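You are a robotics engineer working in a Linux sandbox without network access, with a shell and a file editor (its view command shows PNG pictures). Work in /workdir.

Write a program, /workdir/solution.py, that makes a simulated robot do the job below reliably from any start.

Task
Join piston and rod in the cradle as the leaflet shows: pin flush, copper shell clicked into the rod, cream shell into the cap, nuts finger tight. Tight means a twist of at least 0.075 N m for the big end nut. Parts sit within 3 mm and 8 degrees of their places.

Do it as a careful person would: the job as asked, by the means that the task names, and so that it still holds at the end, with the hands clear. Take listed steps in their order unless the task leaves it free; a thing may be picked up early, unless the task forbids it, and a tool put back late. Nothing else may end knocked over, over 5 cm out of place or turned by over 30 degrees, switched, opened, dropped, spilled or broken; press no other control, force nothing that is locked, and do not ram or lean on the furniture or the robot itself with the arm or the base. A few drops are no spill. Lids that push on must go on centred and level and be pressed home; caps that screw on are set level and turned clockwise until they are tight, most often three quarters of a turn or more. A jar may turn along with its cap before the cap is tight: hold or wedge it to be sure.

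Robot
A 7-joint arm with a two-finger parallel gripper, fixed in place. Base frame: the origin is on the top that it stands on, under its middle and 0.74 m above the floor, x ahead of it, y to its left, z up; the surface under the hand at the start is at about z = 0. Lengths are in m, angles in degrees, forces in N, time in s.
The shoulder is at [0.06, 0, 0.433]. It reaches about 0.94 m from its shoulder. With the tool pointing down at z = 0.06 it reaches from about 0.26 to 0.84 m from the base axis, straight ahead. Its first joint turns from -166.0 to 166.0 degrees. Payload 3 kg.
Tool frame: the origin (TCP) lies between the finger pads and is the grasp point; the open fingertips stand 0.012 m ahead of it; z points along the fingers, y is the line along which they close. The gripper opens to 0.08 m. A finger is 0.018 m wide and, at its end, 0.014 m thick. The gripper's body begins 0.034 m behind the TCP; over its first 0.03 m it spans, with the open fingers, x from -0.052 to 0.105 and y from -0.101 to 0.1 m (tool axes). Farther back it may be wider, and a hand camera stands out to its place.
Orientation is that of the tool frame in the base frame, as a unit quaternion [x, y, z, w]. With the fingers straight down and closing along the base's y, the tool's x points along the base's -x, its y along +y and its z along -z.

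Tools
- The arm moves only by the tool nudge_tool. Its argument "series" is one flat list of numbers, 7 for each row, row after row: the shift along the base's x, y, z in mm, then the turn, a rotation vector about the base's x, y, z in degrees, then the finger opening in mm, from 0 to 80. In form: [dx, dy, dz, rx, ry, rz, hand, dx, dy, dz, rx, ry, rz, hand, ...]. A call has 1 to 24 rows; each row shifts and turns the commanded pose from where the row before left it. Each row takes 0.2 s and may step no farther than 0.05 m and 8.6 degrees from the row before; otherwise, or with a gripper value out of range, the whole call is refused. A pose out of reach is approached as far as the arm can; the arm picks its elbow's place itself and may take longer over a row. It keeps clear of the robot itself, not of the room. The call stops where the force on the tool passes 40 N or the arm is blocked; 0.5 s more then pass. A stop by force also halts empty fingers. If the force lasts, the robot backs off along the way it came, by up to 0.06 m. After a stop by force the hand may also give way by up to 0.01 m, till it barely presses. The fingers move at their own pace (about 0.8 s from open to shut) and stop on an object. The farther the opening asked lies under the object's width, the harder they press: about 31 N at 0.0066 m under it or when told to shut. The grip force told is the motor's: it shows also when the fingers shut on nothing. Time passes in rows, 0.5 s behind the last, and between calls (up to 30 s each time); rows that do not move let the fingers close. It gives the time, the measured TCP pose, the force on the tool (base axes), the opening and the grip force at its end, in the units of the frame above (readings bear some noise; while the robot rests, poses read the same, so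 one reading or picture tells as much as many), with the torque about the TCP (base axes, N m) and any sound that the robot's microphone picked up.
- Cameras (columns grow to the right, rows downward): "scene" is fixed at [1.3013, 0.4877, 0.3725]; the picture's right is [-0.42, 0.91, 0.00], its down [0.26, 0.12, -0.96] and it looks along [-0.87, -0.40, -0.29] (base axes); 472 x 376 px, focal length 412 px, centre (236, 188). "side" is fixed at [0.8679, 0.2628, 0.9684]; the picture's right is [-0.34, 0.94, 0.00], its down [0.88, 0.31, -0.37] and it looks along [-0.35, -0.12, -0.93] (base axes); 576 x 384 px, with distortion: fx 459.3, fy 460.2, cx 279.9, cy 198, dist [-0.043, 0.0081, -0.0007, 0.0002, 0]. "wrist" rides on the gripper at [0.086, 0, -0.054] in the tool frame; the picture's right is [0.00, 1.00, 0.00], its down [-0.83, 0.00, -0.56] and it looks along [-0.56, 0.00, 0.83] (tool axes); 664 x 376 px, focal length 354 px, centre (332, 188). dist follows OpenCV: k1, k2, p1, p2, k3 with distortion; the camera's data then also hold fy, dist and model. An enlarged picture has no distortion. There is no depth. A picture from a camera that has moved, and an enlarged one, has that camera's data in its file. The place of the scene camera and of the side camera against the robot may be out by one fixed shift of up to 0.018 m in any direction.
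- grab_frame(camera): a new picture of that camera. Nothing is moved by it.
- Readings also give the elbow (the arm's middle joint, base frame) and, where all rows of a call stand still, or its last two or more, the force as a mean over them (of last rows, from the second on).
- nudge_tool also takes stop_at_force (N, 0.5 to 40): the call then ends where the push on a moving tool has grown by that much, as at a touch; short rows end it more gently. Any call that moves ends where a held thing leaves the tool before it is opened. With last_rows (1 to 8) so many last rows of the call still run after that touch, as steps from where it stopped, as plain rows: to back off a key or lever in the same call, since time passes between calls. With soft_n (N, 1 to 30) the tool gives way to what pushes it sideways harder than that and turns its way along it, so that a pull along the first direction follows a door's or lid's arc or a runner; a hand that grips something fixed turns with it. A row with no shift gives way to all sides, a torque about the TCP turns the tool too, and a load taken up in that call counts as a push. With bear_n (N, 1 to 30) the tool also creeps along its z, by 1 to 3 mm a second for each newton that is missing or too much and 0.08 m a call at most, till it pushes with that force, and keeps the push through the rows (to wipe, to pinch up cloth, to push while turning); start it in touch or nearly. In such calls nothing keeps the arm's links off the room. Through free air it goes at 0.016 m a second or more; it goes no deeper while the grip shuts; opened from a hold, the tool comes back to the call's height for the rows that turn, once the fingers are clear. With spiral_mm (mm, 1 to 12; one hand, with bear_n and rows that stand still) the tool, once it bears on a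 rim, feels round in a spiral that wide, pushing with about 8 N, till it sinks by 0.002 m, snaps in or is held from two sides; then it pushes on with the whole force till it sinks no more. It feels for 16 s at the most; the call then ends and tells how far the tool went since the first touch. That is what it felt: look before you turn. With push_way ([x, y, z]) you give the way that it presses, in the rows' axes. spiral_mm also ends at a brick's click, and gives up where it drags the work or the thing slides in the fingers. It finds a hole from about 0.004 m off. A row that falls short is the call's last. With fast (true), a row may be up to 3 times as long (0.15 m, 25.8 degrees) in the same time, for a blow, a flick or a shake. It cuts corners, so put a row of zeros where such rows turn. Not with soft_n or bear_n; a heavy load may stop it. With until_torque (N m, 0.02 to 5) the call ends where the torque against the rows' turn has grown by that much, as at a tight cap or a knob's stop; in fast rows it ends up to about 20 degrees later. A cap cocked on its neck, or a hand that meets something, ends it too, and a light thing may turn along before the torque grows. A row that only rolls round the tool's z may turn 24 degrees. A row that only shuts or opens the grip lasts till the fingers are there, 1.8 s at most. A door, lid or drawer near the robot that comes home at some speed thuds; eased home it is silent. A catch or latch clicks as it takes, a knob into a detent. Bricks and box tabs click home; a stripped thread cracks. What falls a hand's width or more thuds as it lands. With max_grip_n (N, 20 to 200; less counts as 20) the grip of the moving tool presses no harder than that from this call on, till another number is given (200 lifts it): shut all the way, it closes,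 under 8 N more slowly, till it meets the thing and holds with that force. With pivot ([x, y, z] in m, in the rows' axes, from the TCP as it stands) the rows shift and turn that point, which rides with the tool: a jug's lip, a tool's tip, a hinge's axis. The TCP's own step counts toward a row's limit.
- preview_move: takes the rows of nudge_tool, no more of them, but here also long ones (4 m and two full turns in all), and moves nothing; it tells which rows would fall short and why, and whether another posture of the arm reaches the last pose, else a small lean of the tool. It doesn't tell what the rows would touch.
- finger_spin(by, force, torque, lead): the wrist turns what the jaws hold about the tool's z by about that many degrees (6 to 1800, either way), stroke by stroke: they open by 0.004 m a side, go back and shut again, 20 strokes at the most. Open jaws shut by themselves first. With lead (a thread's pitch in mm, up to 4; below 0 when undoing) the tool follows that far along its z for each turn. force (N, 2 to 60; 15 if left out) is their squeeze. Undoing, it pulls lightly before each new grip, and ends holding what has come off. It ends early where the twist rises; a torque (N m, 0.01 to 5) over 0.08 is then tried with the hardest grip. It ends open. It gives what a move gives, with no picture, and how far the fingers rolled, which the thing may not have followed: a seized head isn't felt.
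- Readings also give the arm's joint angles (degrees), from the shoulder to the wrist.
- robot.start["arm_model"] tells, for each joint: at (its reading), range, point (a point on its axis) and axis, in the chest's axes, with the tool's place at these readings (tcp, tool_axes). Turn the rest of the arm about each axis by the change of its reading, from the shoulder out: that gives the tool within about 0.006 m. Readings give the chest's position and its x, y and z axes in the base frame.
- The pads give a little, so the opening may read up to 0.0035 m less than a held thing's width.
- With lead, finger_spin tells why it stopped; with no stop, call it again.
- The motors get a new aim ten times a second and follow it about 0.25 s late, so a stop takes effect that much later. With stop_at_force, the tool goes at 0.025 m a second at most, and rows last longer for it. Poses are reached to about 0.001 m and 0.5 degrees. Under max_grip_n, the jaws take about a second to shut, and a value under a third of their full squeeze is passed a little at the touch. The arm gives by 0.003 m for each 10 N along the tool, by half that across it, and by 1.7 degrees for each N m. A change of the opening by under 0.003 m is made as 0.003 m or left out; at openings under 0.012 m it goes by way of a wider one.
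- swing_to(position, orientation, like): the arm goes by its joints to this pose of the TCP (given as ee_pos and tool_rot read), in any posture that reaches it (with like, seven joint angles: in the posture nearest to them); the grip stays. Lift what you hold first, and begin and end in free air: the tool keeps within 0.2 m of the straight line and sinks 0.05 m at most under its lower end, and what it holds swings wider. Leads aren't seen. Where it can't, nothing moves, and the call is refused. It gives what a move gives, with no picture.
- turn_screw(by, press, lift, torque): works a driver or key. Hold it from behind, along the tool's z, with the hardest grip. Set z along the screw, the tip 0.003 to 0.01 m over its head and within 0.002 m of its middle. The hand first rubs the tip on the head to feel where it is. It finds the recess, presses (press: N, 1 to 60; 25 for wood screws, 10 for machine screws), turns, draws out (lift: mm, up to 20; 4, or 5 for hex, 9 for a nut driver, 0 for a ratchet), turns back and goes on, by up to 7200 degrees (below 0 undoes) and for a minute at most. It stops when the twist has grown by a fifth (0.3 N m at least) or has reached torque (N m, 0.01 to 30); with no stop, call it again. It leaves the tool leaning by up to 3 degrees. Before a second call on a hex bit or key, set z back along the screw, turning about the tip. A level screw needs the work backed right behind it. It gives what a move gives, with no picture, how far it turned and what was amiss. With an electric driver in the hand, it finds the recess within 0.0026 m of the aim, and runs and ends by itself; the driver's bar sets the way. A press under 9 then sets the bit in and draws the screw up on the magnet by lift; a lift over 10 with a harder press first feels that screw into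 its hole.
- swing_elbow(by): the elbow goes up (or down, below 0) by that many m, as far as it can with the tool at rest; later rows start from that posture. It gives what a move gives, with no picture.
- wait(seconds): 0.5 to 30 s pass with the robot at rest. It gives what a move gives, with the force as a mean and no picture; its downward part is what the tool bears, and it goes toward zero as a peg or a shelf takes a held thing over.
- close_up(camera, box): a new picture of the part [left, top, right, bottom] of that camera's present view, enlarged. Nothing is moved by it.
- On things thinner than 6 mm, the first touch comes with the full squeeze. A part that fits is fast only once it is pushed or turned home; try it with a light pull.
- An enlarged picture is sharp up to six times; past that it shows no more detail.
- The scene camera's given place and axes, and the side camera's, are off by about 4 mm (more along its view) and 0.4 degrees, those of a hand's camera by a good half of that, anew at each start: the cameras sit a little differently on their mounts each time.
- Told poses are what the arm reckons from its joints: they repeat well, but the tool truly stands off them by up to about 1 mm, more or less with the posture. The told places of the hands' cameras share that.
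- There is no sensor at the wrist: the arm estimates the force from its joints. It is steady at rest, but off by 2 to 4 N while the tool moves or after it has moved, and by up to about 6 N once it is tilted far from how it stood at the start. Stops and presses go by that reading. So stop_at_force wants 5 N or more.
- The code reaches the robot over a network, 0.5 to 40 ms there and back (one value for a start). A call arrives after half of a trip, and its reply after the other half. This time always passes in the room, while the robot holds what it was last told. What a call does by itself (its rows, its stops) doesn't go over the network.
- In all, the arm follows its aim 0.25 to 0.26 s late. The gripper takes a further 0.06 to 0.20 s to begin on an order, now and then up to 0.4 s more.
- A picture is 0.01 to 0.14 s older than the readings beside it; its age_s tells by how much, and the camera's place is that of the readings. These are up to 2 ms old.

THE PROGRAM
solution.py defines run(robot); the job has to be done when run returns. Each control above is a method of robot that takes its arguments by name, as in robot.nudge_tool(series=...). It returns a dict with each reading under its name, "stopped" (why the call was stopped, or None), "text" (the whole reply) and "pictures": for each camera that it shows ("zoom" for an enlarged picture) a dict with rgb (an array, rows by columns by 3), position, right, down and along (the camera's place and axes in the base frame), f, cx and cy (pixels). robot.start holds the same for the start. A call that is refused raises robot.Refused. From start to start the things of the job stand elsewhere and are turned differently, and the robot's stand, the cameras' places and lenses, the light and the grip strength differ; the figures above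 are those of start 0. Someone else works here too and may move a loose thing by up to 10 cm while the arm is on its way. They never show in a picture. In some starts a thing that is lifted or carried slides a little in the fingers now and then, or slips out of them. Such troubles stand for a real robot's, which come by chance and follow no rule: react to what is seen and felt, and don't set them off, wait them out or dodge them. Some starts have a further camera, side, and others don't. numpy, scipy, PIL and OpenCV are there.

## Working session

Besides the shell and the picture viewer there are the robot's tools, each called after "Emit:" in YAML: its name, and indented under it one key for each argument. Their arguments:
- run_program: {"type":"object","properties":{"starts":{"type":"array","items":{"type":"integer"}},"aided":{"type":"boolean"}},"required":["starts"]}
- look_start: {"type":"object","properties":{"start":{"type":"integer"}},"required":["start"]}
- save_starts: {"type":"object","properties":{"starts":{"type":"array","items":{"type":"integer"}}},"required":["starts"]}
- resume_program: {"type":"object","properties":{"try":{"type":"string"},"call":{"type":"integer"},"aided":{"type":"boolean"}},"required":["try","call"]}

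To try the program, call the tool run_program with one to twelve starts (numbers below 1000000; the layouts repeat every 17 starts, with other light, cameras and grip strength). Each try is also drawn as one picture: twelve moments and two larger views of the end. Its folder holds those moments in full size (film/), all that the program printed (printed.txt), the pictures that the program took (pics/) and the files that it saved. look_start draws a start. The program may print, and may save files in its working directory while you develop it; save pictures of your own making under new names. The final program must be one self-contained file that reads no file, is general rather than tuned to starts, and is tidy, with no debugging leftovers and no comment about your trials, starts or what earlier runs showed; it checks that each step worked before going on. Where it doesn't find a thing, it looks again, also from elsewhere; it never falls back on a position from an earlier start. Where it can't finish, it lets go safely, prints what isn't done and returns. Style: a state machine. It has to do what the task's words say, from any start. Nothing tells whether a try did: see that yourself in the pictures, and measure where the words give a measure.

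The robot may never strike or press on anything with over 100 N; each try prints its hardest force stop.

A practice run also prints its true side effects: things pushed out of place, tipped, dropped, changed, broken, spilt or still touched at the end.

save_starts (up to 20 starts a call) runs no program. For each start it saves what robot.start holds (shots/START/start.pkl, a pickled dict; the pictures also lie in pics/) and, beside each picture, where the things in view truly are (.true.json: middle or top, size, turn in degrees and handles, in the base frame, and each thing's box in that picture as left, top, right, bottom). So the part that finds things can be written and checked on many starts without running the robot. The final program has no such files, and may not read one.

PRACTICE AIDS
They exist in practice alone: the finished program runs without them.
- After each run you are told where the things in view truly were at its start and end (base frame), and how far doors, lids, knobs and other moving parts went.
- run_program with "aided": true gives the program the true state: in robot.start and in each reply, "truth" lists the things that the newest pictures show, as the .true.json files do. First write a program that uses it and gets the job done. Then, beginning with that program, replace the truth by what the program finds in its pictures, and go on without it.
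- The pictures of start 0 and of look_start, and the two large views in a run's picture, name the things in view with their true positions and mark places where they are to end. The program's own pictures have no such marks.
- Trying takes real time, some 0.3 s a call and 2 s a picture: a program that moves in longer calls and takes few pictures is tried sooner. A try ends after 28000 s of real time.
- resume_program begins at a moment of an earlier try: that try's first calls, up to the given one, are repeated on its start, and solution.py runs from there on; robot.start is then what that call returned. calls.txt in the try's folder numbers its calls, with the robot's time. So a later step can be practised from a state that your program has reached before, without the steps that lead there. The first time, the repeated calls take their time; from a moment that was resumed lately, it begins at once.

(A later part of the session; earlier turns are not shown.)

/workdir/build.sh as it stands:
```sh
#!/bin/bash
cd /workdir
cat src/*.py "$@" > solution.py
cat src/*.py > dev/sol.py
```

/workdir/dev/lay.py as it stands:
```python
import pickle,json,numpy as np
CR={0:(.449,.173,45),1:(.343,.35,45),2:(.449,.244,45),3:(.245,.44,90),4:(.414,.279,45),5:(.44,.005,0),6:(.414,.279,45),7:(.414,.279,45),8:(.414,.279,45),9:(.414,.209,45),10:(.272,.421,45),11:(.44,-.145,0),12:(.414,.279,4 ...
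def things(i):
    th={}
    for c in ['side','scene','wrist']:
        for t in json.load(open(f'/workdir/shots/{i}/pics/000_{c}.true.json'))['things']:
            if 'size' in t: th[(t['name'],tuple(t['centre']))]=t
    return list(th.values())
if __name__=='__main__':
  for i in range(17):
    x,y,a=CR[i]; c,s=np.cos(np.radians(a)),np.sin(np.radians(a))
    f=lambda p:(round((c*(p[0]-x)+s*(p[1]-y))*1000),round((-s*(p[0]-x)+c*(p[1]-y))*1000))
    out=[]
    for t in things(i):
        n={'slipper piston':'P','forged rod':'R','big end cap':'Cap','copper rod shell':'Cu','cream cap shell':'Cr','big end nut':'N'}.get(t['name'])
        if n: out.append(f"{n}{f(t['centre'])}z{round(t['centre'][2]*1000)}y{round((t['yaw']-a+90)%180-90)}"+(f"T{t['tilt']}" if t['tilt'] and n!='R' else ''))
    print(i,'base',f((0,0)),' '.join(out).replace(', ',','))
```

```bash
cd /workdir && cat src/h_steps.py
```

```text
# ------------------------------------------------------------------------------------- steps

def tilt_of(tool):
    """How far the fingers lean from straight down; below zero where the camera is then under the hand."""
    return np.copysign(angle(tool[:3, 2], -EZ), tool[2, 0])


class Step:
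    """One step of the leaflet: where a part belongs, how it gets there and how that is checked."""
    approach = ()               # the part's poses on its way in, relative to its seat
    retries = [(x * mm, y * mm) for mm in (0.8, 1.6) for x, y in [(1, 0), (-1, 0), (0, 1), (0, -1)]]    # mm aside
    removable = True            # whether a part that sits badly is taken out and fitted anew

    def __init__(self, job, part, hosts=()):
        self.arm, self.bench, self.sight, self.hand = job.arm, job.bench, job.sight, job.hand
        self.part, self.hosts = part, hosts

    def seats(self):
        """The poses in which the part is fitted."""
        raise NotImplementedError

    def suits(self, tool):
        """What it costs to hold the part with this pose of the tool in the seat's frame; None if it won't do."""
        return 0

    def plan(self):
        options = [(grasp, [seat @ stage @ twin for stage in self.approach], cost)
                   for twin, grasp in product(self.part.twins, self.part.grasps)
                   if (cost := self.suits(twin @ grasp.tool)) is not None for seat in self.seats()]
        picks = self.hand.picks(self.part, list(dict.fromkeys(grasp for grasp, _, _ in options)), self.near_hosts())
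        return next(self.hand.plans(self.part, picks, options, self.hosts), None)

    def near_hosts(self):
        """The hosts, if the part already lies on them."""
        return self.hosts if any(apart(self.part.pose, seat)[0] < 35 for seat in self.seats()) else ()

    def measure_hosts(self):
        """Measure anew what the part goes onto: the cap lies loose, and the rod has play in its fork."""
        bench = self.bench
        if bench.cap in self.hosts:
            self.sight.measure(bench.cap)
        if bench.rod in self.hosts:
            seen = self.sight.examine(bench.rod, *StandRod.SIGHTING, [bench.fixture])
            if seen.agreement < 0.48:
                raise Setback('the rod is not where it was left')
            bench.rod.pose = seen.pose

    def prepare(self):
        """Measure what this step needs; returns the step that can be done now, with its plan."""
        self.measure_hosts()
        self.sight.measure(self.part)
        plan = self.plan()
        return (self, plan) if plan else LayDown(self, self.part).prepare()

    def enter(self, hover, goal, slack, ahead=0.012):
        """Take the held part from where it hovers into a fit, aiming anew until it goes in; returns the mm left."""
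        hand, way = self.hand, unit((goal - hover)[:3, 3])
        across = np.delete(goal[:3, :3], np.abs(way @ goal[:3, :3]).argmax(), 1)
        for aside in [(0, 0), (0, 0), *self.retries]:
            hand.move(hover)
            hand.aim(self.hosts, ahead)
            if hand.cramped(goal, self.hosts):
                raise Setback(f'the {self.part.name} sits too crooked in the fingers')
            offset = across @ aside * MM
            hand.move(moved(hover, offset + way * 1.5 * MM))
            left = hand.push(moved(goal, offset))
            if left < slack:
                return left
        hand.move(hover)
        raise Stuck(f'the {self.part.name} does not go in')

    def let_go(self, gap=8):
        self.hand.release(gap)
        self.part.engaged = True

    def inspect(self, *how):
        """Measure the part in its seat; returns its shift (mm) and turn (degrees) from there."""
        part = self.part
        part.pose = seat = self.seats()[0]
        seen = self.sight.examine(part, *how, self.hosts)
        if seen.agreement < 0.45:
            raise Lost(part, 'is not in its place')
        part.pose = seen.pose
        error = inverse(seat) @ part.pose
        return error[:3, 3] / MM, Rotation.from_matrix(error[:3, :3]).as_rotvec(degrees=True)

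    def require(self, condition, fault):
        if not condition:
            self.part.engaged &= not self.removable
            raise Setback(f'the {self.part.name} {fault}')

    def finish(self):
        self.part.fitted = True

    def join(self, host):
        """Count the part as a piece of its host from now on."""
        host.shape = host.shape.joined(self.part.shape, inverse(host.pose) @ self.seats()[0])
        self.part.pose, self.part.fitted = None, True


class SeatPiston(Step):
    approach = shift(y=-35, z=30), shift(z=13), shift()

    def seats(self):
        return [self.bench.cradle @ PISTON_SEAT]

    def suits(self, tool):
        return abs(tilt_of(tool) + 24) / 20 if tool[1, 2] > 0.1 and tilt_of(tool) > -50 else None

    def fit(self, plan):
        _, hover, seat = plan.path
        floor = seat @ shift(z=-0.7)
        if self.enter(hover, floor, 7) > 2.5:
            self.hand.push(floor, force=9)
        self.let_go()
        self.hand.withdraw()

    def check(self):
        off, turned = self.inspect([(160, 210), range(-20, 201, 20), (45, 60)], spread(1.5, [2, 2, 4]),
                                   [shift(z=z) @ T for z in (0, 4) for T in wobbles(PISTON)])
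        self.require(np.linalg.norm(off) < 2.2 and np.linalg.norm(turned) < 6, 'does not sit squarely in the cup')


class StandRod(Step):
    approach = (turn(x=ROD_LEAN) @ shift(y=-12, z=50) @ turn(x=3), turn(x=ROD_LEAN) @ shift(z=29) @ turn(x=3),
                turn(x=ROD_LEAN + 3), shift())
    retries = [(side * mm, 0) for mm in (0.6, 1.2, 1.8, *np.arange(0.3, 2.2, 0.15), 2.5, 3) for side in (1, -1)]
    SIGHTING = ([(210, 260), [*range(-40, 61, 20), *range(120, 221, 20)], (20, 35)], spread(1.5, 2),
                [turn(x, y, z) for x, y, z in product(range(-6, 7, 2), repeat=3)])

    def seats(self):
        return [pose(apply(self.bench.piston.pose, EZ * PIN_HEIGHT * MM), (self.bench.cradle @ ROD_SEAT)[:3, :3])]

    def suits(self, tool):
        return abs(abs(tilt_of(tool)) - 72) / 15 + 2 * (tilt_of(tool) < 0) if 55 < abs(tilt_of(tool)) < 95 else None

    def fit(self, plan):
        _, hover, upright, seat = plan.path
        try:
            self.enter(hover, upright, 2.5)
        except Stuck:
            self.bench.piston.fitted = False        # it may have been turned in its cup
            raise
        axis = self.seats()[0][:3, 0]
        leaning = [pose(seat[:3, 3]) @ turn(*axis * a) @ pose(R=seat[:3, :3]) for a in (8, 6, 4, 2, 0.7)]
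        self.hand.push(*leaning, force=8)
        if apart(self.part.pose, seat)[1] > 4:
            self.hand.move(upright, hover)
            raise Stuck('the rod does not go into the fork')
        self.let_go()
        self.hand.withdraw()

    def check(self):
        off, turned = self.inspect(*self.SIGHTING)
        self.require(np.linalg.norm(off) < 2.8 and np.linalg.norm(turned) < 6, 'does not stand as it should')


class InsertPin(Step):
    approach = shift(x=-75, z=15), shift(x=-58), shift(x=-27)
    removable = False

    def seats(self):
        return [self.bench.piston.pose @ shift(z=PIN_HEIGHT) @ twin for twin in HALF_TURNS]

    def suits(self, tool):
        if tool[0, 3] < 0 < tool[0, 2] and -34 < tilt_of(tool) < -14:
            return abs(tilt_of(tool) + 20) / 10 + 4 * abs(tool[2, 1])

    def fit(self, plan):
        _, hover, inside = plan.path
        self.enter(hover, inside, 3, 0)
        self.let_go()
        self.hand.withdraw()
        self.push_home(6)

    def push_home(self, force):
        """Push with shut fingertips until they meet the piston's boss, which leaves the pin flush with it."""
        arm, paths, costs = self.arm, [], []
        seat = max(self.seats(), key=lambda seat: seat[:3, 0] @ (seat - self.part.pose)[:3, 3])
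        along, proud = seat[:3, 0], apart(seat, self.part.pose)[0]
        for tilt, roll in product(range(36, 81, 4), (0, 180)):
            tool = turn(y=180 - tilt) @ turn(z=roll)
            tips = apply(tool, fingertips(0).corners)
            nose = tips[tips[:, 0].argmax()] * [1, 0, 1]
            paths.append([seat @ shift(x=-PIN_LENGTH / 2 - back) @ pose(-nose) @ tool for back in (50, 0)])
            costs.append(abs(tilt - 64) / 20)
        start, home = self.hand.reach(paths, costs, 0, [self.part, *self.hosts])
        arm.glide(moved(home, -along * (proud + 5) * MM))
        arm.go(moved(home, along * 1 * MM), step=2.5, stop_at_force=force)
        arm.glide(start)
        arm.set_grip(60)

    def check(self):
        for pushes_left in (2, 1, 0):
            off, _ = self.inspect([(140, 190), (30, 45, 135, 150), (20, 35)], spread([3, 0.1, 0.1], 0.1),
                                  [shift(x=x) for x in range(-36, 37)])
            if abs(off[0]) < 1.8:
                return
            self.require(pushes_left, 'is not flush')
            self.push_home(11 - 2 * pushes_left)


class ClickShell(Step):
    approach = shift(z=45), shift(z=26), shift(z=2.5)

    def __init__(self, job, part, host, seat):
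        super().__init__(job, part, [host])
        self.host, self.seat = host, seat

    def seats(self):
        seat = self.host.pose @ self.seat
        return [seat] if self.host.fitted or angle(seat[:3, 2], EZ) < 3 else []

    def prepare(self):
        self.arm.snapped = False
        self.measure_hosts()
        if self.seats():
            self.sight.measure(self.part)
            if plan := self.plan():
                return self, plan
        host_to_blame = not self.host.fitted and (not self.seats() or self.hand.picks(self.part, self.part.grasps))
        return LayDown(self, self.host if host_to_blame else self.part).prepare()

    def fit(self, plan):
        _, hover, above = plan.path
        self.enter(hover, above, 2.5)
        self.let_go(4)
        self.press(above @ shift(z=-2.5) @ plan.grasp.tool)

    def press(self, tool):
        """Press the shell home with the shut fingertips."""
        arm = self.arm
        arm.glide(tool @ shift(z=-14))
        arm.set_grip(0)
        if not arm.snapped:
            arm.press(tool @ shift(z=4), 36)
        arm.glide(tool @ shift(z=-45))
        arm.set_grip(60)

    def check(self):
        for presses_left in (2, 1, 0):
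            self.measure_hosts()
            if not self.seats():
                raise Lost(self.part, f'is no longer in the {self.host.name}')
            off, turned = self.inspect([(140, 190), range(0, 360, 20), (40, 55)], spread(1.5, [5, 1, 1]),
                                       [shift(z=z) @ turn(x=a) for z in range(5) for a in range(-24, 25, 3)])
            self.require(abs(off[0]) < 2.5 and np.abs(turned).max() < 7, 'lies askew')
            if (self.arm.snapped and abs(off[2]) < 2) or (not presses_left and abs(off[2]) < 0.5):
                return
            self.require(presses_left, 'does not click in')
            tools = [self.seats()[0] @ grasp.tool for grasp in self.part.grasps]
            self.press(self.hand.reach([[T @ shift(z=-45), T] for T in tools], 0, 0, [self.part, self.host])[-1])

    def finish(self):
        self.join(self.host)


class FitCap(Step):
    approach = shift(z=62), shift(z=STUD_TOP - ROD_LENGTH + 4), shift()

    def seats(self):
        return [self.bench.rod.pose @ shift(z=ROD_LENGTH)]

    def suits(self, tool):
        tilt = tilt_of(tool)
        return abs(tilt - 64) / 15 + 3 * (tilt < 0) if 0 < tilt < 85 or -50 < tilt < -30 else None

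    def fit(self, plan):
        _, hover, seat = plan.path
        self.enter(hover, seat @ shift(z=-0.5), 4)
        self.let_go()
        self.hand.withdraw()

    def check(self):
        off, turned = self.inspect([(150, 200), [*range(-40, 41, 20), *range(140, 221, 20)], (20, 35)], spread(1.5, 2),
                                   [shift(z=z) @ turn(x=a) for z in range(0, 25, 2) for a in range(-9, 10, 3)])
        self.require(np.linalg.norm(off) < 2 and np.linalg.norm(turned) < 4, 'does not sit down on the rod')

    def finish(self):
        self.join(self.bench.rod)


class RunNut(Step):
    approach = shift(z=35), shift(z=14), shift()
    removable = False
    START = 8.0                 # mm over its seat at which the nut meets the stud
    HIGH = 16.0                 # mm over the seat at which the tool can turn all round above the cap's back
    LOW = 14.0                  # mm over the seat at which it can turn by 30 degrees to either side of the bore
    TIGHT = 0.15                # N m

    def __init__(self, job, part, side):
        super().__init__(job, part, [job.bench.rod])
        self.side = side

    def seats(self):
        return [self.bench.rod.pose @ shift(y=self.side * STUD_Y, z=ROD_LENGTH + CAP_HEIGHT + NUT_HEIGHT / 2)]

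    def suits(self, tool):
        return 3 * abs(tool[1, 1]) if tool[2, 2] < -0.99 else None

    def fit(self, plan):
        self.enter(plan.path[1], moved(plan.path[2], self.seats()[0][:3, 2] * (self.START - 2) * MM), 2.9, 0.015)
        self.hand.part, self.part.engaged = None, True
        self.spin(1080)
        self.hand.withdraw(20)

    def spin(self, by):
        """Turn the nut by so many degrees; returns whether it came tight."""
        reply = self.arm.call('finger_spin', by=float(by), force=20, lead=PITCH, torque=self.TIGHT)
        self.arm.aim, self.arm.grip = self.arm.pose, self.arm.opening
        return 'torque' in (reply['stopped'] or '')

    def roll(self, T):
        """The angle, about the stud, from the rod's bore to the y of a frame."""
        x, y = (inverse(self.seats()[0]) @ T)[:2, 1]
        return np.degrees(np.arctan2(y, x))

    def tool(self, level, roll):
        return self.seats()[0] @ shift(z=level) @ turn(z=roll - 90) @ turn(y=180)

    def locate(self):
        """Measure the nut from where the hand is; returns its height and how far aside the tool has to aim."""
        part, seat = self.part, self.seats()[0]
        view = self.arm.picture(seat[:3, 3], 0.025)
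        strays = [seat @ shift(z=z) @ turn(z=a) for z in range(10) for a in range(0, 60, 10)]
        seen = self.sight.track(part, [view], strays, 2, spread([0.5, 0.5, 2], [2, 2, 10]), hosts=self.hosts)
        if seen.agreement < 0.45:
            raise Lost(part, 'is not on its stud')
        part.pose = seen.pose
        off = (inverse(seat) @ part.pose)[:3, 3]
        return off[2] / MM, self.arm.drift(view) + seat[:3, :2] @ off[:2]

    def straddle(self, level, aside):
        """Put the open fingers beside the flats that lie most nearly across the bore; returns their roll."""
        arm, flats = self.arm, (self.roll(self.part.pose) + 22) % 60 - 22
        now, least = self.roll(arm.pose), np.degrees(arm.q[6]) - 30         # leaves the wrist room for a stroke
        rolls = np.linspace(now, now + least + (flats - now - least) % 180, 4)
        path = [self.tool(max(level, self.HIGH) + 2, roll) for roll in rolls] + [self.tool(level, rolls[-1])]
        arm.glide(*[moved(T, aside) for T in path])
        return flats

    def run_down(self):
        """Turn the nut nearly down to its seat, with wide strokes above the cap's back."""
        for _ in range(5):
            height, aside = self.locate()
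            if height < 0.9:
                return
            drop = min(height - 0.4, 3 * PITCH)
            self.straddle(max(self.HIGH + drop, self.LOW + height), aside)
            self.spin(360 * drop / PITCH)

    def tighten(self):
        """Turn the nut with short strokes beside the cap's back, until it refuses to go on time after time."""
        refusals = 0
        height, aside = self.locate()
        for _ in range(26):
            self.require(height < 1.5, 'does not run down its stud')
            flats = self.straddle(self.LOW + max(height, 0), aside)
            stroke = min(flats + 30, 40)
            tight = self.spin(stroke)
            height, aside = self.locate()
            followed = (flats - self.roll(self.part.pose) + 10) % 60 - 10
            refusals = refusals + 1 if tight or followed < 0.4 * stroke else 0
            if refusals >= (2 if tight else 3) and height < 0.9:
                return
        raise Setback(f'the {self.part.name} does not come tight')

    def check(self):
        paths = [[self.tool(level, roll) for level in (45, 25)] for roll in (0, 180)]
        self.hand.reach(paths, 0, 21, [self.part, *self.hosts])
        self.run_down()
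        self.tighten()
        self.hand.withdraw()

    def finish(self):
        self.join(self.bench.rod)


class LayDown(Step):
    """Lays a part down in another place or attitude, from which a step can be done."""

    def __init__(self, step, part):
        super().__init__(step, part)
        self.step = step

    def prepare(self):
        plan = self.plan()
        self.require(plan, 'cannot be got at')
        return self, plan

    def holds(self, picks, rest):
        """The best ways (cost, grasp, attitude, rest) to hold the part over level ground in or near a rest."""
        part, ways = self.part, []
        about = pose(part.shape.middle)
        for up in np.unique(np.round([(rest @ twin)[2, :3] for twin in part.twins], 4) + 0, axis=0):
            lying = aligning(up, EZ)
            for grasp, lean in product(picks, (0, 5, -5, 10, -10, 15, -15, 20, -20)):
                attitude = lying @ about @ turn(*grasp.tool[:3, 1] * lean) @ inverse(about)
                tool = moved(attitude, -EZ * apply(attitude, part.shape.corners)[:, 2].min()) @ grasp.tool
                if tool[2, 2] < -0.4:
                    room = (HAND + WRIST).gap(tool, LEVEL)[0] - 2
                    if room > 1 and fingers(grasp.opening).gap(tool, LEVEL)[0] > -1:
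                        cost = picks[grasp][0] + abs(lean) / 5 + 3 * np.exp(-room / 4)
                        ways.append((cost, grasp, attitude, lying, lean))
        return sorted(ways, key=lambda way: way[0])[:6]

    def prospect(self, place):
        """What the step would cost with the part in some place."""
        with self.bench.supposing({self.part: place}):
            plan = self.step.plan()
        return plan.cost if plan else np.inf

    def plan(self):
        part, bench = self.part, self.bench
        picks = self.hand.any_picks(part, self.step.near_hosts())
        spots, detours = bench.free_spots(part), []
        for rest in part.rests:
            options, places, holds = [], {}, self.holds(picks, rest)
            for (_, grasp, attitude, lying, lean), (cost, spot), yaw in product(holds, spots, range(0, 360, 30)):
                frame = pose(spot) @ turn(z=yaw) @ pose(-apply(lying, part.shape.middle))
                low = bench.rested(part.shape, frame @ attitude)
                path = [moved(low, EZ * 0.04), low]
                places[id(path)] = bench.rested(part.shape, frame @ lying)
                options.append((grasp, path, cost + abs(lean) / 5))
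            tried, good = set(), []
            for plan in self.hand.plans(part, picks, options):
                plan.outcome = places[id(plan.path)]
                key = plan.outcome.round(3).tobytes()
                if key not in tried:
                    tried.add(key)
                    if len(tried) == 1:
                        detours.append((angle(plan.outcome[2, :3], part.pose[2, :3]) < 10, len(detours), plan))
                    if np.isfinite(prospect := self.prospect(plan.outcome)):
                        good.append((plan.cost + prospect, len(good), plan))
                    if len(good) == 5 or len(tried) == 40:
                        break
            if good:
                return min(good)[-1]
        return min(detours)[-1] if detours else None

    def fit(self, plan):
        low = self.hand.landing(plan.path[-1], plan.tools[-1])
        self.hand.move(moved(low, EZ * 8 * MM))
        self.hand.set_down(low)
        self.part.pose = plan.outcome

    def check(self):
        self.sight.measure(self.part)

    def finish(self):
        """Laying a part down completes no step."""


class Clear(LayDown):
    """Moves a part in good time from a place where the standing rod would shut it off."""

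    def assembly(self):
        bench, rod = self.bench, self.bench.cradle @ ROD_SEAT
        return {bench.piston: bench.cradle @ PISTON_SEAT, bench.rod: rod, bench.cap: rod @ shift(z=ROD_LENGTH)}

    def needed(self):
        with self.bench.supposing({**self.assembly(), self.part: moved(self.part.pose, -0.7 * MM * EZ)}):
            later = cheapest(self.hand.any_picks(self.part))
        return later > 3 and later > cheapest(self.hand.any_picks(self.part)) + 1

    def prepare(self):
        self.sight.measure(self.part)
        return super().prepare()

    def prospect(self, place):
        with self.bench.supposing({**self.assembly(), self.part: place}):
            return cheapest(self.hand.picks(self.part, self.part.grasps))
```

```bash
cd /workdir && ./build.sh && cat dev/fake.py && cat dev/t_peril.py
```

```text
"""kinematics-only stand-in. usage: fake.py 3 4:7 ... (layout:seed moves a part / drops one)"""
import sys, pickle, time, traceback; sys.path.insert(0,'/workdir/dev')
import sol
from sol import *
import lay
np.set_printoptions(precision=2, suppress=True, linewidth=200)
class Refused(Exception): pass
class Fake:
    Refused=Refused
    def __init__(s,i):
        s.start=pickle.load(open(f'/workdir/shots/{i}/start.pkl','rb')); s.kin=Kinematics(s.start); s.q=np.radians(s.start['joint angles'])
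        s.kin.limits=np.radians(s.start['arm_model']['range'])
        s.aim=s.kin.tools([s.q])[0]; s.open=80; s.width=0; s.swings=0; s.spun=0
    def reply(s,stopped=None,text=''):
        T=s.kin.tools([s.q])[0]
        return {'ee_pos':T[:3,3],'tool_rot':Rotation.from_matrix(T[:3,:3]).as_quat(),'joint angles':np.degrees(s.q),'opening':max(s.open,s.width)*MM,'force':[0,0,0],'text':text,'stopped':stopped}
    def nudge_tool(s,series,**o):
        for r in np.reshape(series,(-1,7)):
            s.aim=pose(s.aim[:3,3]+r[:3]*MM,(turn(*r[3:6])@s.aim)[:3,:3]); s.open=r[6]
            if r[6]>s.width: s.width=0
        q,ok=s.kin.solve(s.aim,s.q,ease=0.0); s.q=q[0]
        return s.reply(None if ok[0] else 'out of reach', 'heard: snap' if o.get('stop_at_force')==5 else '')
    def swing_to(s,position,orientation,like):
        s.aim=pose(position,Rotation.from_quat(orientation).as_matrix()); s.q=s.kin.solve(s.aim,np.radians(like),ease=0)[0][0]; s.swings+=1
        return s.reply()
    def finger_spin(s,by,**o):
        s.width=0; s.open=21; return s.reply('the twist at the wrist rose to the torque asked for')
class Pic:
    def __init__(s,arm): s.pose=s.nominal=arm.pose@arm.mount; s.eye=s.pose[:3,3]; s.tool=arm.pose
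Arm.picture=lambda s,*a:Pic(s)
Arm.mosaic=lambda s:Pic(s)
Sight.track=lambda s,part,v,strays,*a,**k:Fit(200,.9,strays[0] if part.engaged and 'nut' in part.name else part.pose)
def measure(s,part):
    v=[s.look_at(part)]; v.append(s.look_at(part,v)); return v
Sight.measure=measure
Sight.follow_cradle=lambda s:None
_pick=Hand.pick
def pick(s,part,plan):
    g=s.arm.set_grip
    def sg(o,**k):
        if o==0: s.arm.robot.width=plan.grasp.width
        g(o,**k)
    s.arm.set_grip=sg
    try: _pick(s,part,plan)
    finally: del s.arm.set_grip
Hand.pick=pick
def from_truth(job, things):
    b = job.bench; nuts = list(b.nuts)
    names = {'slipper piston': b.piston, 'forged rod': b.rod, 'big end cap': b.cap, 'copper rod shell': b.copper, 'cream cap shell': b.cream, 'bright piston pin': b.pin}
    h = job.sight.heading(b.cradle)
    for t in things:
        p = (nuts.pop() if nuts else None) if t['name'] == 'big end nut' else names.get(t['name'])
        if not p: continue
        R = turn(z=t['yaw']) @ p.rests[0]
        if p is b.rod: R = turn(z=h + (t['yaw'] - h - 83 + 90) % 180 - 90) @ ON_FACE
        if p is b.pin: R = turn(z=h)
        p.pose = pose(t['centre']) @ R @ pose(-p.shape.middle)
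    if b.pin.pose is None: b.pin.pose=b.cradle@shift(230,10,20)
def real_layout(job,i):
    """poses as measured in a real run of this layout, if there is one"""
    try: st=pickle.load(open(f'/workdir/dev/layout{i}.pkl','rb'))
    except FileNotFoundError: return False
    job.bench.fixture.pose=st[0]
    for p,T in zip(job.bench.parts,st[1]): p.pose=T
    return True
def displace(job,part,rng,drop):
    b=job.bench; old=part.pose
    for _ in range(500):
        d=rng.uniform(-1,1,2)*(0.25 if drop else 0.1)
        if np.linalg.norm(d)>(0.25 if drop else 0.1): continue
        R=old[:3,:3]
        if drop: R=(turn(z=rng.uniform(0,360))@part.rests[rng.integers(len(part.rests))])[:3,:3]
        mid=apply(old,part.shape.middle)+[*d,0]
        T=b.rested(part.shape,pose(mid,R)@pose(-part.shape.middle))
        g=b.ground(apply(T,part.shape.hull)); c=apply(inverse(b.cradle),mid)/MM
        if np.ptp(g)<1e-6 and part.shape.boxes.gap(T,b.things(part))[0]>2 and -215<c[1]<140 and abs(c[0])<420 and np.hypot(mid[0]-.06,mid[1])<0.8 and np.hypot(mid[0],mid[1])>0.28:
            part.pose=T; return f"{'drop' if drop else 'move'} {part.name} {c.round()} up{T[2,:3].round(1)}"
    return 'none'
LOG=[]
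class Dev(Job):
    def choose(s):
        if s.event and s.undone() and s.undone()[0].part is s.event[0]:
            LOG.append(displace(s,*s.event)); s.event=None
        s.t=time.time(); return super().choose()
    def fetch(s):
        p=s.plan; LOG.append(f"{type(s.task).__name__[:3]}:{s.task.part.name[:3]} c{p.cost:.1f}"+(' skew' if np.any(p.grasp.skew) else '')+(f" {time.time()-s.t:.0f}s" if time.time()-s.t>6 else ''))
        if s.stop and s.stop(s): raise StopIteration
        return super().fetch()
    def recover(s):
        if s.rounds['setbacks']>=4: return s.leave
        return super().recover()
    stop=None
sol.print=lambda *a: LOG.append('\n  !! '+a[0]) if str(a[0]).startswith(('Setback','Not fitted')) else None
def make(arg):
    i,_,seed=arg.partition(':'); i=int(i)
    job=Dev(Fake(i)); b=job.bench; job.event=None
    if not real_layout(job,i):
        x,y,a=lay.CR[i]; b.fixture.pose=pose([x,y,0])@turn(z=a); from_truth(job,lay.things(i))
    job.oriented=True; job.orient=job.choose; b.board=b.cradle
    if seed:
        rng=np.random.default_rng([i,int(seed)]); job.event=(b.parts[int(seed)%8],rng,int(seed)>=100)
    return job
def why(job, tools, opening, touched, without=()):
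    b = job.bench
    obs = dict(table=TABLE.at(b.cradle), board=BOARD.at(b.cradle), stand=STAND, **{n: B.at(b.cradle) for n, B in dict(rails=RAILS, chocks=CHOCKS, fixture=FIXTURE, bolts=BOLTS, leaflet=LEAFLET).items()}, **{p.name: p.shape.boxes.at(p.pose) for p in b.known(*without)})
    for T in tools:
        out = [(bn, n, round(float(g), 1)) for bn, body in dict(hand=HAND, wrist=WRIST, fingers=fingers(opening)).items() for n, B in obs.items()
               if (g := body.gap(T, B)[0]) < 2.5 and not (bn == 'fingers' and (n in [p.name for p in touched] or n in ('table', 'board') and g > -1.5))]
        q,c=job.arm.kinematics.postures(T, b.obstacles(*without))
        print('   ', out, np.degrees(q[0]).round(), c)
def from_state(path, layout=0):
    st=pickle.load(open('/workdir/runs/'+path,'rb')); robot=Fake(layout); robot.start=st['start']; robot.kin=Kinematics(robot.start); robot.kin.limits=np.radians(robot.start['arm_model']['range'])
    job=Dev(robot); job.event=None; job.bench.fixture.pose=job.bench.board=st['cradle']; job.oriented=True; job.orient=job.choose
    for part,(T,f),s in zip(job.bench.parts,st['parts'],st['solids']):
        part.pose,part.fitted=T,f
        if s: part.shape=Shape(s)
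    return job
if __name__=='__main__':
    for arg in sys.argv[1:]:
        LOG.clear(); t=time.time(); job=make(arg)
        try: job.run()
        except Exception: LOG.append(traceback.format_exc())
        print(arg,'OK' if not job.undone() else 'FAIL',f'{time.time()-t:.0f}s swings {job.arm.robot.swings} |',' | '.join(LOG),flush=True)
import sys
if sys.argv[1]=='old':
    sys.path.insert(0,'/tmp/old'); import sol
from fake import *
_sw=Arm.swing; acc=[]; margins=[]
def swing(s,T,q):
    a=s.pose; _sw(s,T,q)
    if job.hand.part:
        _,y,z=apply(inverse(job.bench.board),(a[:3,3]+s.pose[:3,3])/2)/MM
        acc.append((apart(a,s.pose)[0],np.exp(-max(y+235,0)/(10+0.3*z)),y,z))
Arm.swing=swing
if sys.argv[1]=='new':
    _r=Arm.route
    def route(s,*a):
        r=_r(s,*a); margins.append(r[1]); return r
    Arm.route=route
for arg in sys.argv[2:]:
    LOG.clear(); acc.clear(); margins.clear(); t=time.time(); job=make(arg); job.run(); A=np.array(acc)
    print(sys.argv[1],arg,'OK' if not job.undone() else 'FAIL',f'{time.time()-t:.0f}s carried {A[:,0].sum():.0f} mm, exposure {(A[:,0]*A[:,1]).sum():.0f}, mm at peril>0.3: {A[A[:,1]>0.3,0].sum():.0f}, min y {A[:,2].min():.0f} max z {A[:,3].max():.0f}',dict(Counter(margins)),[l for l in LOG if '!!' in l],flush=True)
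```

```bash
cd /workdir && cat src/f_sight.py && cat dev/harness.py
```

```text
# ------------------------------------------------------------------------------------- sight

@dataclass
class Fit:
    evidence: float
    agreement: float
    pose: np.ndarray


class Sight:
    """Finds and measures things with the hand camera."""
    SLIDING = spread([3, 3, 0.01], [0.01, 0.01, 2])     # the doubt about a thing that can only slide on the board

    def __init__(self, arm, bench):
        self.arm, self.bench = arm, bench

    def heading(self, T):
        return np.degrees(np.arctan2(T[1, 0], T[0, 0]))

    def look_down(self, target):
        """Point the camera at a place from so high up that nothing on the table is in the way."""
        bearing = np.degrees(np.arctan2(target[1], target[0]))
        unknown = STAND + Boxes([[-1000, 1000, -1000, 1000, -100, 290]])
        tools = [self.arm.camera_at(target, 520, bearing, dip) for dip in (65, 75, 85)]
        self.arm.travel_to_best(tools, [1, 0, 0], unknown)

    def fit_cradle(self, T):
        """Fit the cradle to an enlarged picture, near a pose or one of its quarter turns."""
        view = self.arm.picture(apply(T, CRADLE.middle), 0.14)
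        guesses = [match(CRADLE, [T @ turn(z=quarter + a) for a in range(-8, 9)], view, 25, 1.5)[0]
                   for quarter in range(0, 360, 90)]
        fits = [self.fit(self.bench.fixture, [view], T, spread([5, 5, 3], [0.3, 0.3, 2]), 2, sway=0) for T in guesses]
        return max(fits, key=lambda fit: fit.agreement)

    def find_cradle(self):
        """Look down from high up, bearing by bearing, until the cradle shows."""
        arm = self.arm
        arm.glide(moved(arm.pose, EZ * max(0.38 - arm.pose[2, 3], 0)), step=40)
        ahead = np.degrees(np.arctan2(arm.pose[1, 3], arm.pose[0, 3]))
        for reach, bearing in product((0.5, 0.68), sorted(range(-80, 121, 40), key=lambda b: abs(b - ahead))):
            with suppress(Unreachable):
                self.look_down(apply(turn(z=bearing), reach * EX))
                view = arm.picture()
                guesses = [[pose(spot) @ turn(z=a) for a in range(0, 360, 4)] for spot in green_spots(view)]
                rough = [self.fit_cradle(match(CRADLE, turns, view, 70, 3)[0]) for turns in guesses]
                for T in (fit.pose for fit in rough if fit.agreement > 0.5):
                    self.look_down(T[:3, 3])
                    seen = self.fit_cradle(T)
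                    if seen.agreement > 0.75:
                        place = pose(seen.pose[:3, 3] * [1, 1, 0]) @ turn(z=self.heading(seen.pose))
                        self.bench.fixture.pose = self.bench.board = place
                        return
        raise Setback('the cradle is nowhere to be seen')

    def calibrate(self):
        """Measure the cradle from several sides, and with it how the camera sits on the hand."""
        arm, bench = self.arm, self.bench
        target, views = apply(bench.cradle, [0, 0.01, 0.05]), []
        ways = list(product((230, 280), range(0, 360, 20), (45, 60, 75)))
        for k in range(4):
            tools = [arm.camera_at(target, *way) for way in ways]
            costs = [way[0] / 100 + sum(4 * np.exp(-apart(T, view.tool)[1] / 40) for view in views)
                     for way, T in zip(ways, tools)]
            arm.travel_to_best(tools, costs, bench.obstacles())
            views.append(arm.picture(target, 0.11))
        arm.set_grip(30)
        tips = arm.picture(apply(arm.pose, [0.005, 0, 0.003]), 0.02), fingertips(arm.opening)
        arm.set_grip(80)
        arm.correction, bench.fixture.pose = calibrate(bench.cradle, views, *tips)
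        if agreement(CRADLE, bench.cradle, views) < 0.65 or agreement(tips[1], np.eye(4), tips[:1]) < 0.35:
            arm.correction = np.eye(4)
            raise Setback('the pictures of the cradle do not agree')
        bench.board = bench.cradle

    def stand_back(self, x, y, heading=0, dip=90):
        """Take the camera high over a place given in the board's frame."""
        arm, bench = self.arm, self.bench
        ways = list(product((290, 330, 380), (0, 180, 30, -30, 150, 210, 90, 270), range(dip, dip - 31, -10)))
        target, ahead = apply(bench.board, [x * MM, y * MM, 0]), self.heading(bench.board) + heading
        tools = [arm.camera_at(target, far, ahead + a, down) for far, a, down in ways]
        costs = [far / 30 + 4 * abs(np.sin(np.radians(a))) + (dip - down) / 8 for far, a, down in ways]
        arm.travel_to_best(tools, costs, bench.obstacles())

    def unexplained(self, view):
        """Which edges of a picture lie where parts can be, and belong to nothing that is known."""
        bench, pixels = self.bench, np.argwhere(view.edges)[:, ::-1]
        points = view.on_plane(pixels, bench.ground(view.on_plane(pixels, 0.01))[:, None] + 4 * MM)
        lines = LABEL.at(bench.cradle) + BOARD_EDGES.at(bench.board)
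        known = (bench.things() + lines + view.hand.grown(2).at(view.pose)).grown(3)
        x, y, _ = apply(inverse(bench.board), points).T / MM
        return (abs(x) < 590) & (-232 < y) & (y < 160) & ~known.block(view.eye, points)

    def candidates(self, part, view, guesses, radius, count):
        """The likeliest unlike poses of a part, within radius mm of the guesses."""
        shape, others, unlike = part.shape, self.bench.scenery(part), []
        for T in match(shape, guesses, view, radius, max(1, shape.radius / MM / 20))[:200]:
            if len(unlike) < count and all(apart(T @ twin, other)[1] > 20 for other in unlike for twin in part.twins):
                unlike.append(T)
        poses = [match(shape, T @ wobbles(shape), view, 4, 0.8)[0] for T in unlike]
        poses = [refine(shape, T, [view], spread(4, 6), (1.5, 1, 0.7, 0.4), others, sway=0) for T in poses]
        return sorted(poses, key=lambda T: -evidence(shape, T, [view], others))

    def look(self, middle, radius, ways, costs, earlier=()):
        """A picture of a sphere from one of the ways (distance, heading, dip), unlike the earlier views."""
        tools = [self.arm.camera_at(middle, *way) for way in ways]
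        eyes = (tools @ self.arm.mount)[:, :3, 3]
        for view in earlier:
            costs = costs + 6 * np.exp(-(angle(eyes - middle, view.eye - middle) / 40) ** 2)
        self.arm.travel_to_best(tools, costs, self.bench.obstacles())
        return self.arm.picture(middle, radius)

    def look_at(self, part, earlier=()):
        """A picture of a loose part from where least hides it."""
        near = max(135, 2.3 * part.shape.radius / MM + 30)
        ways = list(product((near, near + 50, near + 120, near + 180), range(0, 360, 20), (40, 56, 72)))
        things = self.bench.supports() + self.bench.things(part)
        points = apply(part.pose, part.shape.corners[::7]) + EZ * 2 * MM
        eyes = [(self.arm.camera_at(part.middle, *way) @ self.arm.mount)[:3, 3] for way in ways]
        costs = np.array([8 * things.block(eye, points).mean() + way[0] / 60 + abs(way[2] - 52) / 50
                          for way, eye in zip(ways, eyes)])
        return self.look(part.middle, part.shape.radius * 1.1 + 0.012, ways, costs, earlier)

    def fit(self, part, views, guess, doubt, reach=1.5, hosts=(), **options):
        """Refine a guess at a part's pose, with its hosts as anchors; returns the evidence, agreement and pose."""
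        others, anchors = self.bench.scenery(part, *hosts), [(host.shape, host.pose) for host in hosts]
        reaches = [r for r in (2, 1.5, 1, 0.7, 0.4, 0.25) if r <= reach]
        T = refine(part.shape, guess, views, doubt, reaches, others, anchors, **options)
        scene = part.shape, T, views, others + anchors
        return Fit(evidence(*scene), agreement(*scene), T)

    def track(self, part, views, strays, radius, doubt, reach=1.5, **options):
        """Fit a part where it should be or, if the pictures clearly say so, in one of the stray poses."""
        fits = [self.fit(part, views, match(part.shape, strays, view, radius, 0.5, level=False)[0], doubt, 1, **options)
                for view in views]
        stray = max(fits, key=lambda fit: fit.evidence)
        expected = self.fit(part, views, part.pose, doubt, reach, **options)
        return stray if stray.evidence > expected.evidence + 0.15 * abs(expected.evidence) + 5 else expected

    def measure(self, part):
        """Measure a loose part from two sides; returns the views."""
        shape, others, fits = part.shape, self.bench.scenery(part), []
        views = [self.look_at(part)]
        guesses = np.concatenate([part.pose @ wobbles(shape), self.bench.lying(part, part.middle, anyhow=True)])
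        for T in self.candidates(part, views[0], guesses, 15, 4):
            if agreement(shape, T, [views[0]], others) > 0.5 or evidence(shape, T, [views[0]], others) > 60:
                if len(views) == 1:
                    part.pose = T
                    views.append(self.look_at(part, views))
                ray = unit(apply(T, shape.middle) - views[0].eye) * MM
                depths = [moved(T, ray * k) for k in np.arange(-20, 20, 0.5)]
                for guess in match(shape, depths, views[1], 1, 0.45)[:3:2]:
                    fits.append(self.fit(part, views, guess, spread(2, 4), 1))
        best = max(fits, key=lambda fit: fit.evidence, default=Fit(0, 0, part.pose))
        for _ in range(2 if fits else 0):           # one view leaves the tilt in doubt
            part.pose = best.pose
            best = self.track(part, views, best.pose @ wobbles(shape), 4, spread(2, 4), 1)
        part.pose = best.pose
        if best.agreement < 0.55 or best.evidence < 120 or part.middle[2] < self.bench.ground(part.middle) + 3 * MM:
            raise Lost(part, 'is not where it seemed to be')
        if shape is SHELL and (max(redness(view, part.pose) for view in views) > 0.5) != (part is self.bench.copper):
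            raise Lost(part, 'was taken for the other shell')
        part.pose = self.bench.settled(part)
        return views

    def examine(self, part, ways, doubt, strays, hosts):
        """Fit a part in the cradle to two pictures, taken from some of the distances, headings and dips."""
        ways, views = np.array(list(product(*ways))) + [0, self.heading(self.bench.cradle), 0], []
        for _ in range(2):
            views.append(self.look(part.middle, part.shape.radius + 0.012, ways, ways[:, 0] / 60, views))
        return self.track(part, views, part.pose @ np.array(strays), 2.5 * doubt[:3].min() / MM + 1, doubt, hosts=hosts)

    def trace_cradle(self, view):
        """Fit the cradle where it was or, if the picture clearly says so, where it may have been slid."""
        old = guess = self.bench.cradle
        for turns, radius, slack in (range(-40, 41, 4), 110, 4), (range(-8, 9), 25, 2), (range(-3, 4), 8, 1):
            guess = match(CRADLE, [guess @ turn(z=a) for a in turns], view, radius, slack)[0]
        fits = [self.fit(self.bench.fixture, [view], T, self.SLIDING, 2, sway=0) for T in (old, guess)]
        return max(fits, key=lambda fit: fit.evidence)

    def follow_cradle(self):
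        """Look whether the cradle has been moved; what sits in it has then moved along."""
        bench, views = self.bench, []
        ways = np.array(list(product((330, 400), range(0, 360, 20), (60, 75))))
        for _ in range(3):
            views.append(self.look(bench.fixture.middle, 0.19, ways, ways[:, 0] / 60, views))
            seen = self.trace_cradle(views[-1])
            if seen.agreement > 0.6:
                if max(apart(bench.cradle, seen.pose)) > 2.5:
                    bench.move_cradle(seen.pose)
                    closer = [(230, 280), range(0, 360, 20), (45, 60)]
                    bench.move_cradle(self.examine(bench.fixture, closer, self.SLIDING, [np.eye(4)], ()).pose)
                return
        raise Setback('the cradle is no longer to be seen')

    def sightings(self, part, views):
        """Where a part may lie, going by some overviews: the likeliest places first, and tilted poses last."""
        shape, tried = part.shape, []
        spots = [(busy, view, view.on_plane(pixel, 0.025)) for view in views
                 for pixel, busy in zip(*busy_spots(view, self.unexplained(view), shape.radius, 4))]
        spots.sort(key=lambda spot: -spot[0])
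        for anyhow, count in ((False, 12), (True, 6)):
            found = [(self.candidates(part, view, self.bench.lying(part, spot, anyhow),
                                      max(0.7 * shape.radius / MM, 14), 1 + 2 * anyhow)[0], [view])
                     for busy, view, spot in spots[:count] if busy > 0.2 * spots[0][0]]
            for T, where in sorted(found, key=lambda pair: -evidence(shape, *pair)):
                middle = apply(T, shape.middle)
                if agreement(shape, T, where) > 0.58 and all(np.linalg.norm(middle - p) > 0.015 for p in tried):
                    tried.append(middle)
                    yield T

    def search(self, part, views):
        """Look closely wherever some overviews seem to show a part; returns whether it was there."""
        for part.pose in self.sightings(part, views):
            try:
                self.measure(part)
                return True
            except Setback:
                part.pose = None
        return False

    def survey(self):
        """Look the bench over, from ever other places; returns whether all missing parts were found."""
        bench = self.bench
        for first, y, heading, dip in [(-260, -40, 0, 90), (-200, -20, 0, 90), (-320, 20, 90, 65), (-260, -90, 30, 70)]:
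            views = []
            for x in range(first, 431, 125):
                with suppress(Unreachable):
                    self.stand_back(x, y, heading, dip)
                    views.append(self.arm.mosaic())
            if all(self.search(part, views) for part in bench.missing()):
                return True
        return False


# ======================= dev harness
import pickle, time, os, sys, traceback
from PIL import Image
np.set_printoptions(precision=2, suppress=True, linewidth=200)
BASE_CALLS = 0
class Proxy:
    def __init__(self, robot, n):
        self._r, self.n, self.start, self.Refused = robot, n, robot.start, robot.Refused
        self.truth = {}
    def __getattr__(self, name):
        def f(**a):
            self.n += 1
            t = time.time()
            r = getattr(self._r, name)(**a)
            if name not in ('close_up', 'grab_frame'):
                ser = np.reshape(a['series'], (-1, 7)) if 'series' in a else None
                opts = {k: v for k, v in a.items() if k not in ('series', 'position', 'orientation', 'like')}
                std = ('clock', 'ee_pos', 'tool_rot', 'force', 'wrist_torque', 'opening', 'grasp_force', 'joint', 'elbow', 'chest', 'truth', 'mean force', 'stops so far')
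                extra = [l for l in r['text'].splitlines() if not l.startswith(std) and l != r['stopped']]
                if VERBOSE and name != 'swing_to' or extra or r['stopped']:
                    print(f' #{self.n} {name}', '' if ser is None else f'{ser[:, :6].sum(0)} g{ser[-1, 6]:.0f}', opts or '',
                      np.array(r['ee_pos']) * 1000, 'F', r['force'], 'T', r['wrist_torque'], f"o{r['opening']*1000:.1f}/{r['grasp_force']}",
                      np.round(r['joint angles']).astype(int).tolist() if name == 'swing_to' else '', (r['stopped'] or '').replace('the force on the tool changed by as much as was asked; the commanded pose now lies on the row', 'FORCE')[:200], extra or '')
            return r
        return f
VERBOSE = False
def draw(view, things):
    im = np.uint8(np.clip(np.exp(view.tone) - 20, 0, 255))
    for k, (shape, T) in enumerate(things):
        pts, _ = view.visible(shape, T, things[:k] + things[k + 1:], count=500)
        for x, y in view.project(apply(T, pts)):
            im[int(round(y)), int(round(x))] = (255, 0, 255) if k else (0, 255, 0)
    return im
_picture = Arm.picture
def picture(self, *a, **k):
    v = _picture(self, *a, **k); v.n = self.robot.n; return v
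Arm.picture = picture
def overlay(self, part, views, T):
    for v in views:
        Image.fromarray(draw(v, [(part.shape, T)] + self.bench.scenery(part))).save(f'ov_{v.n:04d}.jpg', quality=90)
_track = Sight.track
def track(self, part, views, *a, **k):
    f = _track(self, part, views, *a, **k)
    d = inverse(part.pose) @ f.pose
    print(f'  track {part.name} {[v.n for v in views]} {f.agreement:.2f}/{f.evidence:.0f} moved', (apply(d, part.shape.middle) - part.shape.middle) / MM, Rotation.from_matrix(d[:3, :3]).as_rotvec(degrees=True), 'sway', (views[-1].pose - views[-1].nominal)[:3, 3] / MM)
    overlay(self, part, views, f.pose)
    return f
Sight.track = track
_measure = Sight.measure
def measure(self, part):
    before = part.middle
    try: views = _measure(self, part)
    except Setback as e:
        print('  measure failed', e, self.arm.robot.n, apply(inverse(self.bench.cradle), before) / MM); raise
    o = self.bench.scenery(part)
    print(f'  measure {part.name} {[v.n for v in views]} {agreement(part.shape, part.pose, views, o):.2f}/{evidence(part.shape, part.pose, views, o):.0f}', apply(inverse(self.bench.cradle), part.middle) / MM, 'up', part.pose[2, :3], 'moved', (part.middle - before) / MM)
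    overlay(self, part, views, part.pose)
    return views
Sight.measure = measure
_fit_cradle = Sight.fit_cradle
def fit_cradle(self, T):
    f = _fit_cradle(self, T); print('  cradle', self.arm.robot.n, round(f.agreement, 2), f.pose[:3, 3] / MM, round(self.heading(f.pose), 1)); return f
Sight.fit_cradle = fit_cradle
def save(job):
    a = job.arm
    pickle.dump(dict(start={k: v for k, v in a.robot.start.items() if k != 'truth'}, corr=a.correction, aim=a.aim, grip=a.grip, cradle=job.bench.cradle, board=job.bench.board,
        parts=[(p.pose, p.fitted) for p in job.bench.parts], solids=[p.shape.solids if len(p.shape.solids) != len(q.shape.solids) else None for p, q in zip(job.bench.parts, Bench().parts)]), open(f'state_{a.robot.n}.pkl', 'wb'))
    print('== saved', a.robot.n, 't', a.reply['clock'], 'real', round(time.time() - T0), 'cpu', round(time.process_time()))
T0 = time.time()
def begin(robot, cls, path=None):
    if not path:
        return cls(Proxy(robot, 0))
    st = pickle.load(open('/workdir/runs/' + path, 'rb'))
    p = Proxy(robot, int(path.split('_')[-1][:-4])); now = p.start; p.start = st['start']
    job = cls(p); job.arm.read(now); job.arm.correction, job.arm.aim, job.arm.grip, job.bench.fixture.pose = st['corr'], st['aim'], st['grip'], st['cradle']
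    for part, (T, f) in zip(job.bench.parts, st['parts']): part.pose, part.fitted = T, f
    for part, s in zip(job.bench.parts, st['solids']):
        if s: part.shape = Shape(s)
    job.oriented = True; job.bench.board = st.get('board', st['cradle'])
    for part in job.bench.parts: part.engaged = part.fitted
    return job
def from_truth(job, things):
    b = job.bench; nuts = list(b.nuts)
    names = {'slipper piston': b.piston, 'forged rod': b.rod, 'big end cap': b.cap, 'copper rod shell': b.copper, 'cream cap shell': b.cream, 'bright piston pin': b.pin}
    h = job.sight.heading(b.cradle)
    for t in things:
        p = nuts.pop() if t['name'] == 'big end nut' else names.get(t['name'])
        if not p: continue
        R = turn(z=t['yaw']) @ p.rests[0]
        if p is b.rod: R = turn(z=h + (t['yaw'] - h - 83 + 90) % 180 - 90) @ ON_FACE
        if p is b.pin: R = turn(z=h)
        p.pose = pose(t['centre']) @ R @ pose(-p.shape.middle)
class Dev(Job):
    def choose(self):
        if getattr(self, 'saved', None) != self.arm.robot.n: save(self)
        self.saved = self.arm.robot.n
        return super().choose()
    def fetch(self):
        p = self.plan
        print('plan', type(self.task).__name__, self.task.part.name, f'cost {p.cost:.1f} w{p.grasp.width} skew {p.grasp.skew} tilt {tilt_of(p.tools[0]):.0f} > {tilt_of(p.tools[1]):.0f}', np.degrees(p.pick_posture).round(), np.degrees(p.place_posture).round())
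        return super().fetch()
    def recover(self):
        if self.rounds['setbacks'] >= MAX_SETBACKS: return self.leave
        return super().recover()
MAX_SETBACKS = 16
def run(robot):
    try: begin(robot, Dev).run()
    except Exception: print(traceback.format_exc(), show=True)
def why(job, tools, opening, touched, without=()):
    b = job.bench
    obs = dict(table=TABLE.at(b.cradle), board=BOARD.at(b.cradle), stand=STAND, **{n: B.at(b.cradle) for n, B in dict(rails=RAILS, chocks=CHOCKS, fixture=FIXTURE, bolts=BOLTS, leaflet=LEAFLET).items()}, **{p.name: p.shape.boxes.at(p.pose) for p in b.known(*without)})
    for T in tools:
        out = [(bn, n, round(float(g), 1)) for bn, body in dict(hand=HAND, wrist=WRIST, fingers=fingers(opening)).items() for n, B in obs.items()
               if (g := body.gap(T, B)[0]) < 2.5 and not (bn == 'fingers' and (n in [p.name for p in touched] or n in ('table', 'board') and g > -1.5))]
        print('   ', out, job.arm.kinematics.postures(T, b.obstacles(*without))[1])
import builtins
_log = []
def print(*a, show=False):
    open('log.txt', 'a').write(' '.join(map(str, a)) + '\n')
    if show or str(a[0]).startswith(('Setback', 'Not fitted', 'Piston and', 'In doubt')): builtins.print(*a)
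_redness = redness
def redness(v, T):
    r = _redness(v, T); print('  redness', round(float(r), 2)); return r

def wrap(cls, name, after):
    old = getattr(cls, name)
    def new(self, *a, **k):
        r = old(self, *a, **k); after(self, r, *a, **k); return r
    setattr(cls, name, new)
wrap(Arm, 'press', lambda s, r, target, force: print('press', (s.pose - target)[:3, 3] / MM, s.force, s.snapped))
wrap(Hand, 'push', lambda s, r, *p, **k: print('push', s.part.name, round(r, 2), round(apart(s.part.pose, p[-1])[1], 1)))
wrap(Step, 'inspect', lambda s, r, *a: print('inspect', s.part.name, *r))
wrap(RunNut, 'spin', lambda s, r, by: print('spin', round(by), (inverse(s.seats()[0]) @ s.arm.pose)[:3, 3] / MM, round(s.roll(s.arm.pose)), round(np.degrees(s.arm.q[6]))))
wrap(RunNut, 'locate', lambda s, r: print('nut at', (inverse(s.seats()[0]) @ s.part.pose)[:3, 3] / MM, round(s.roll(s.part.pose), 1)))
_fit = Sight.fit
def fit(self, part, views, *a, **k):
    f = _fit(self, part, views, *a, **k)
    if part is self.bench.fixture and self.bench.board is not None and len(views) == 1:
        print('  cradle fit', views[0].n, f'{f.agreement:.2f}/{f.evidence:.0f}', np.array(apart(self.bench.cradle, f.pose))); overlay(self, part, views, f.pose)
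    return f
Sight.fit = fit
wrap(Bench, 'move_cradle', lambda s, r, T: print('cradle moved to', T[:3, 3] / MM, round(np.degrees(np.arctan2(T[1, 0], T[0, 0])), 2)))
```

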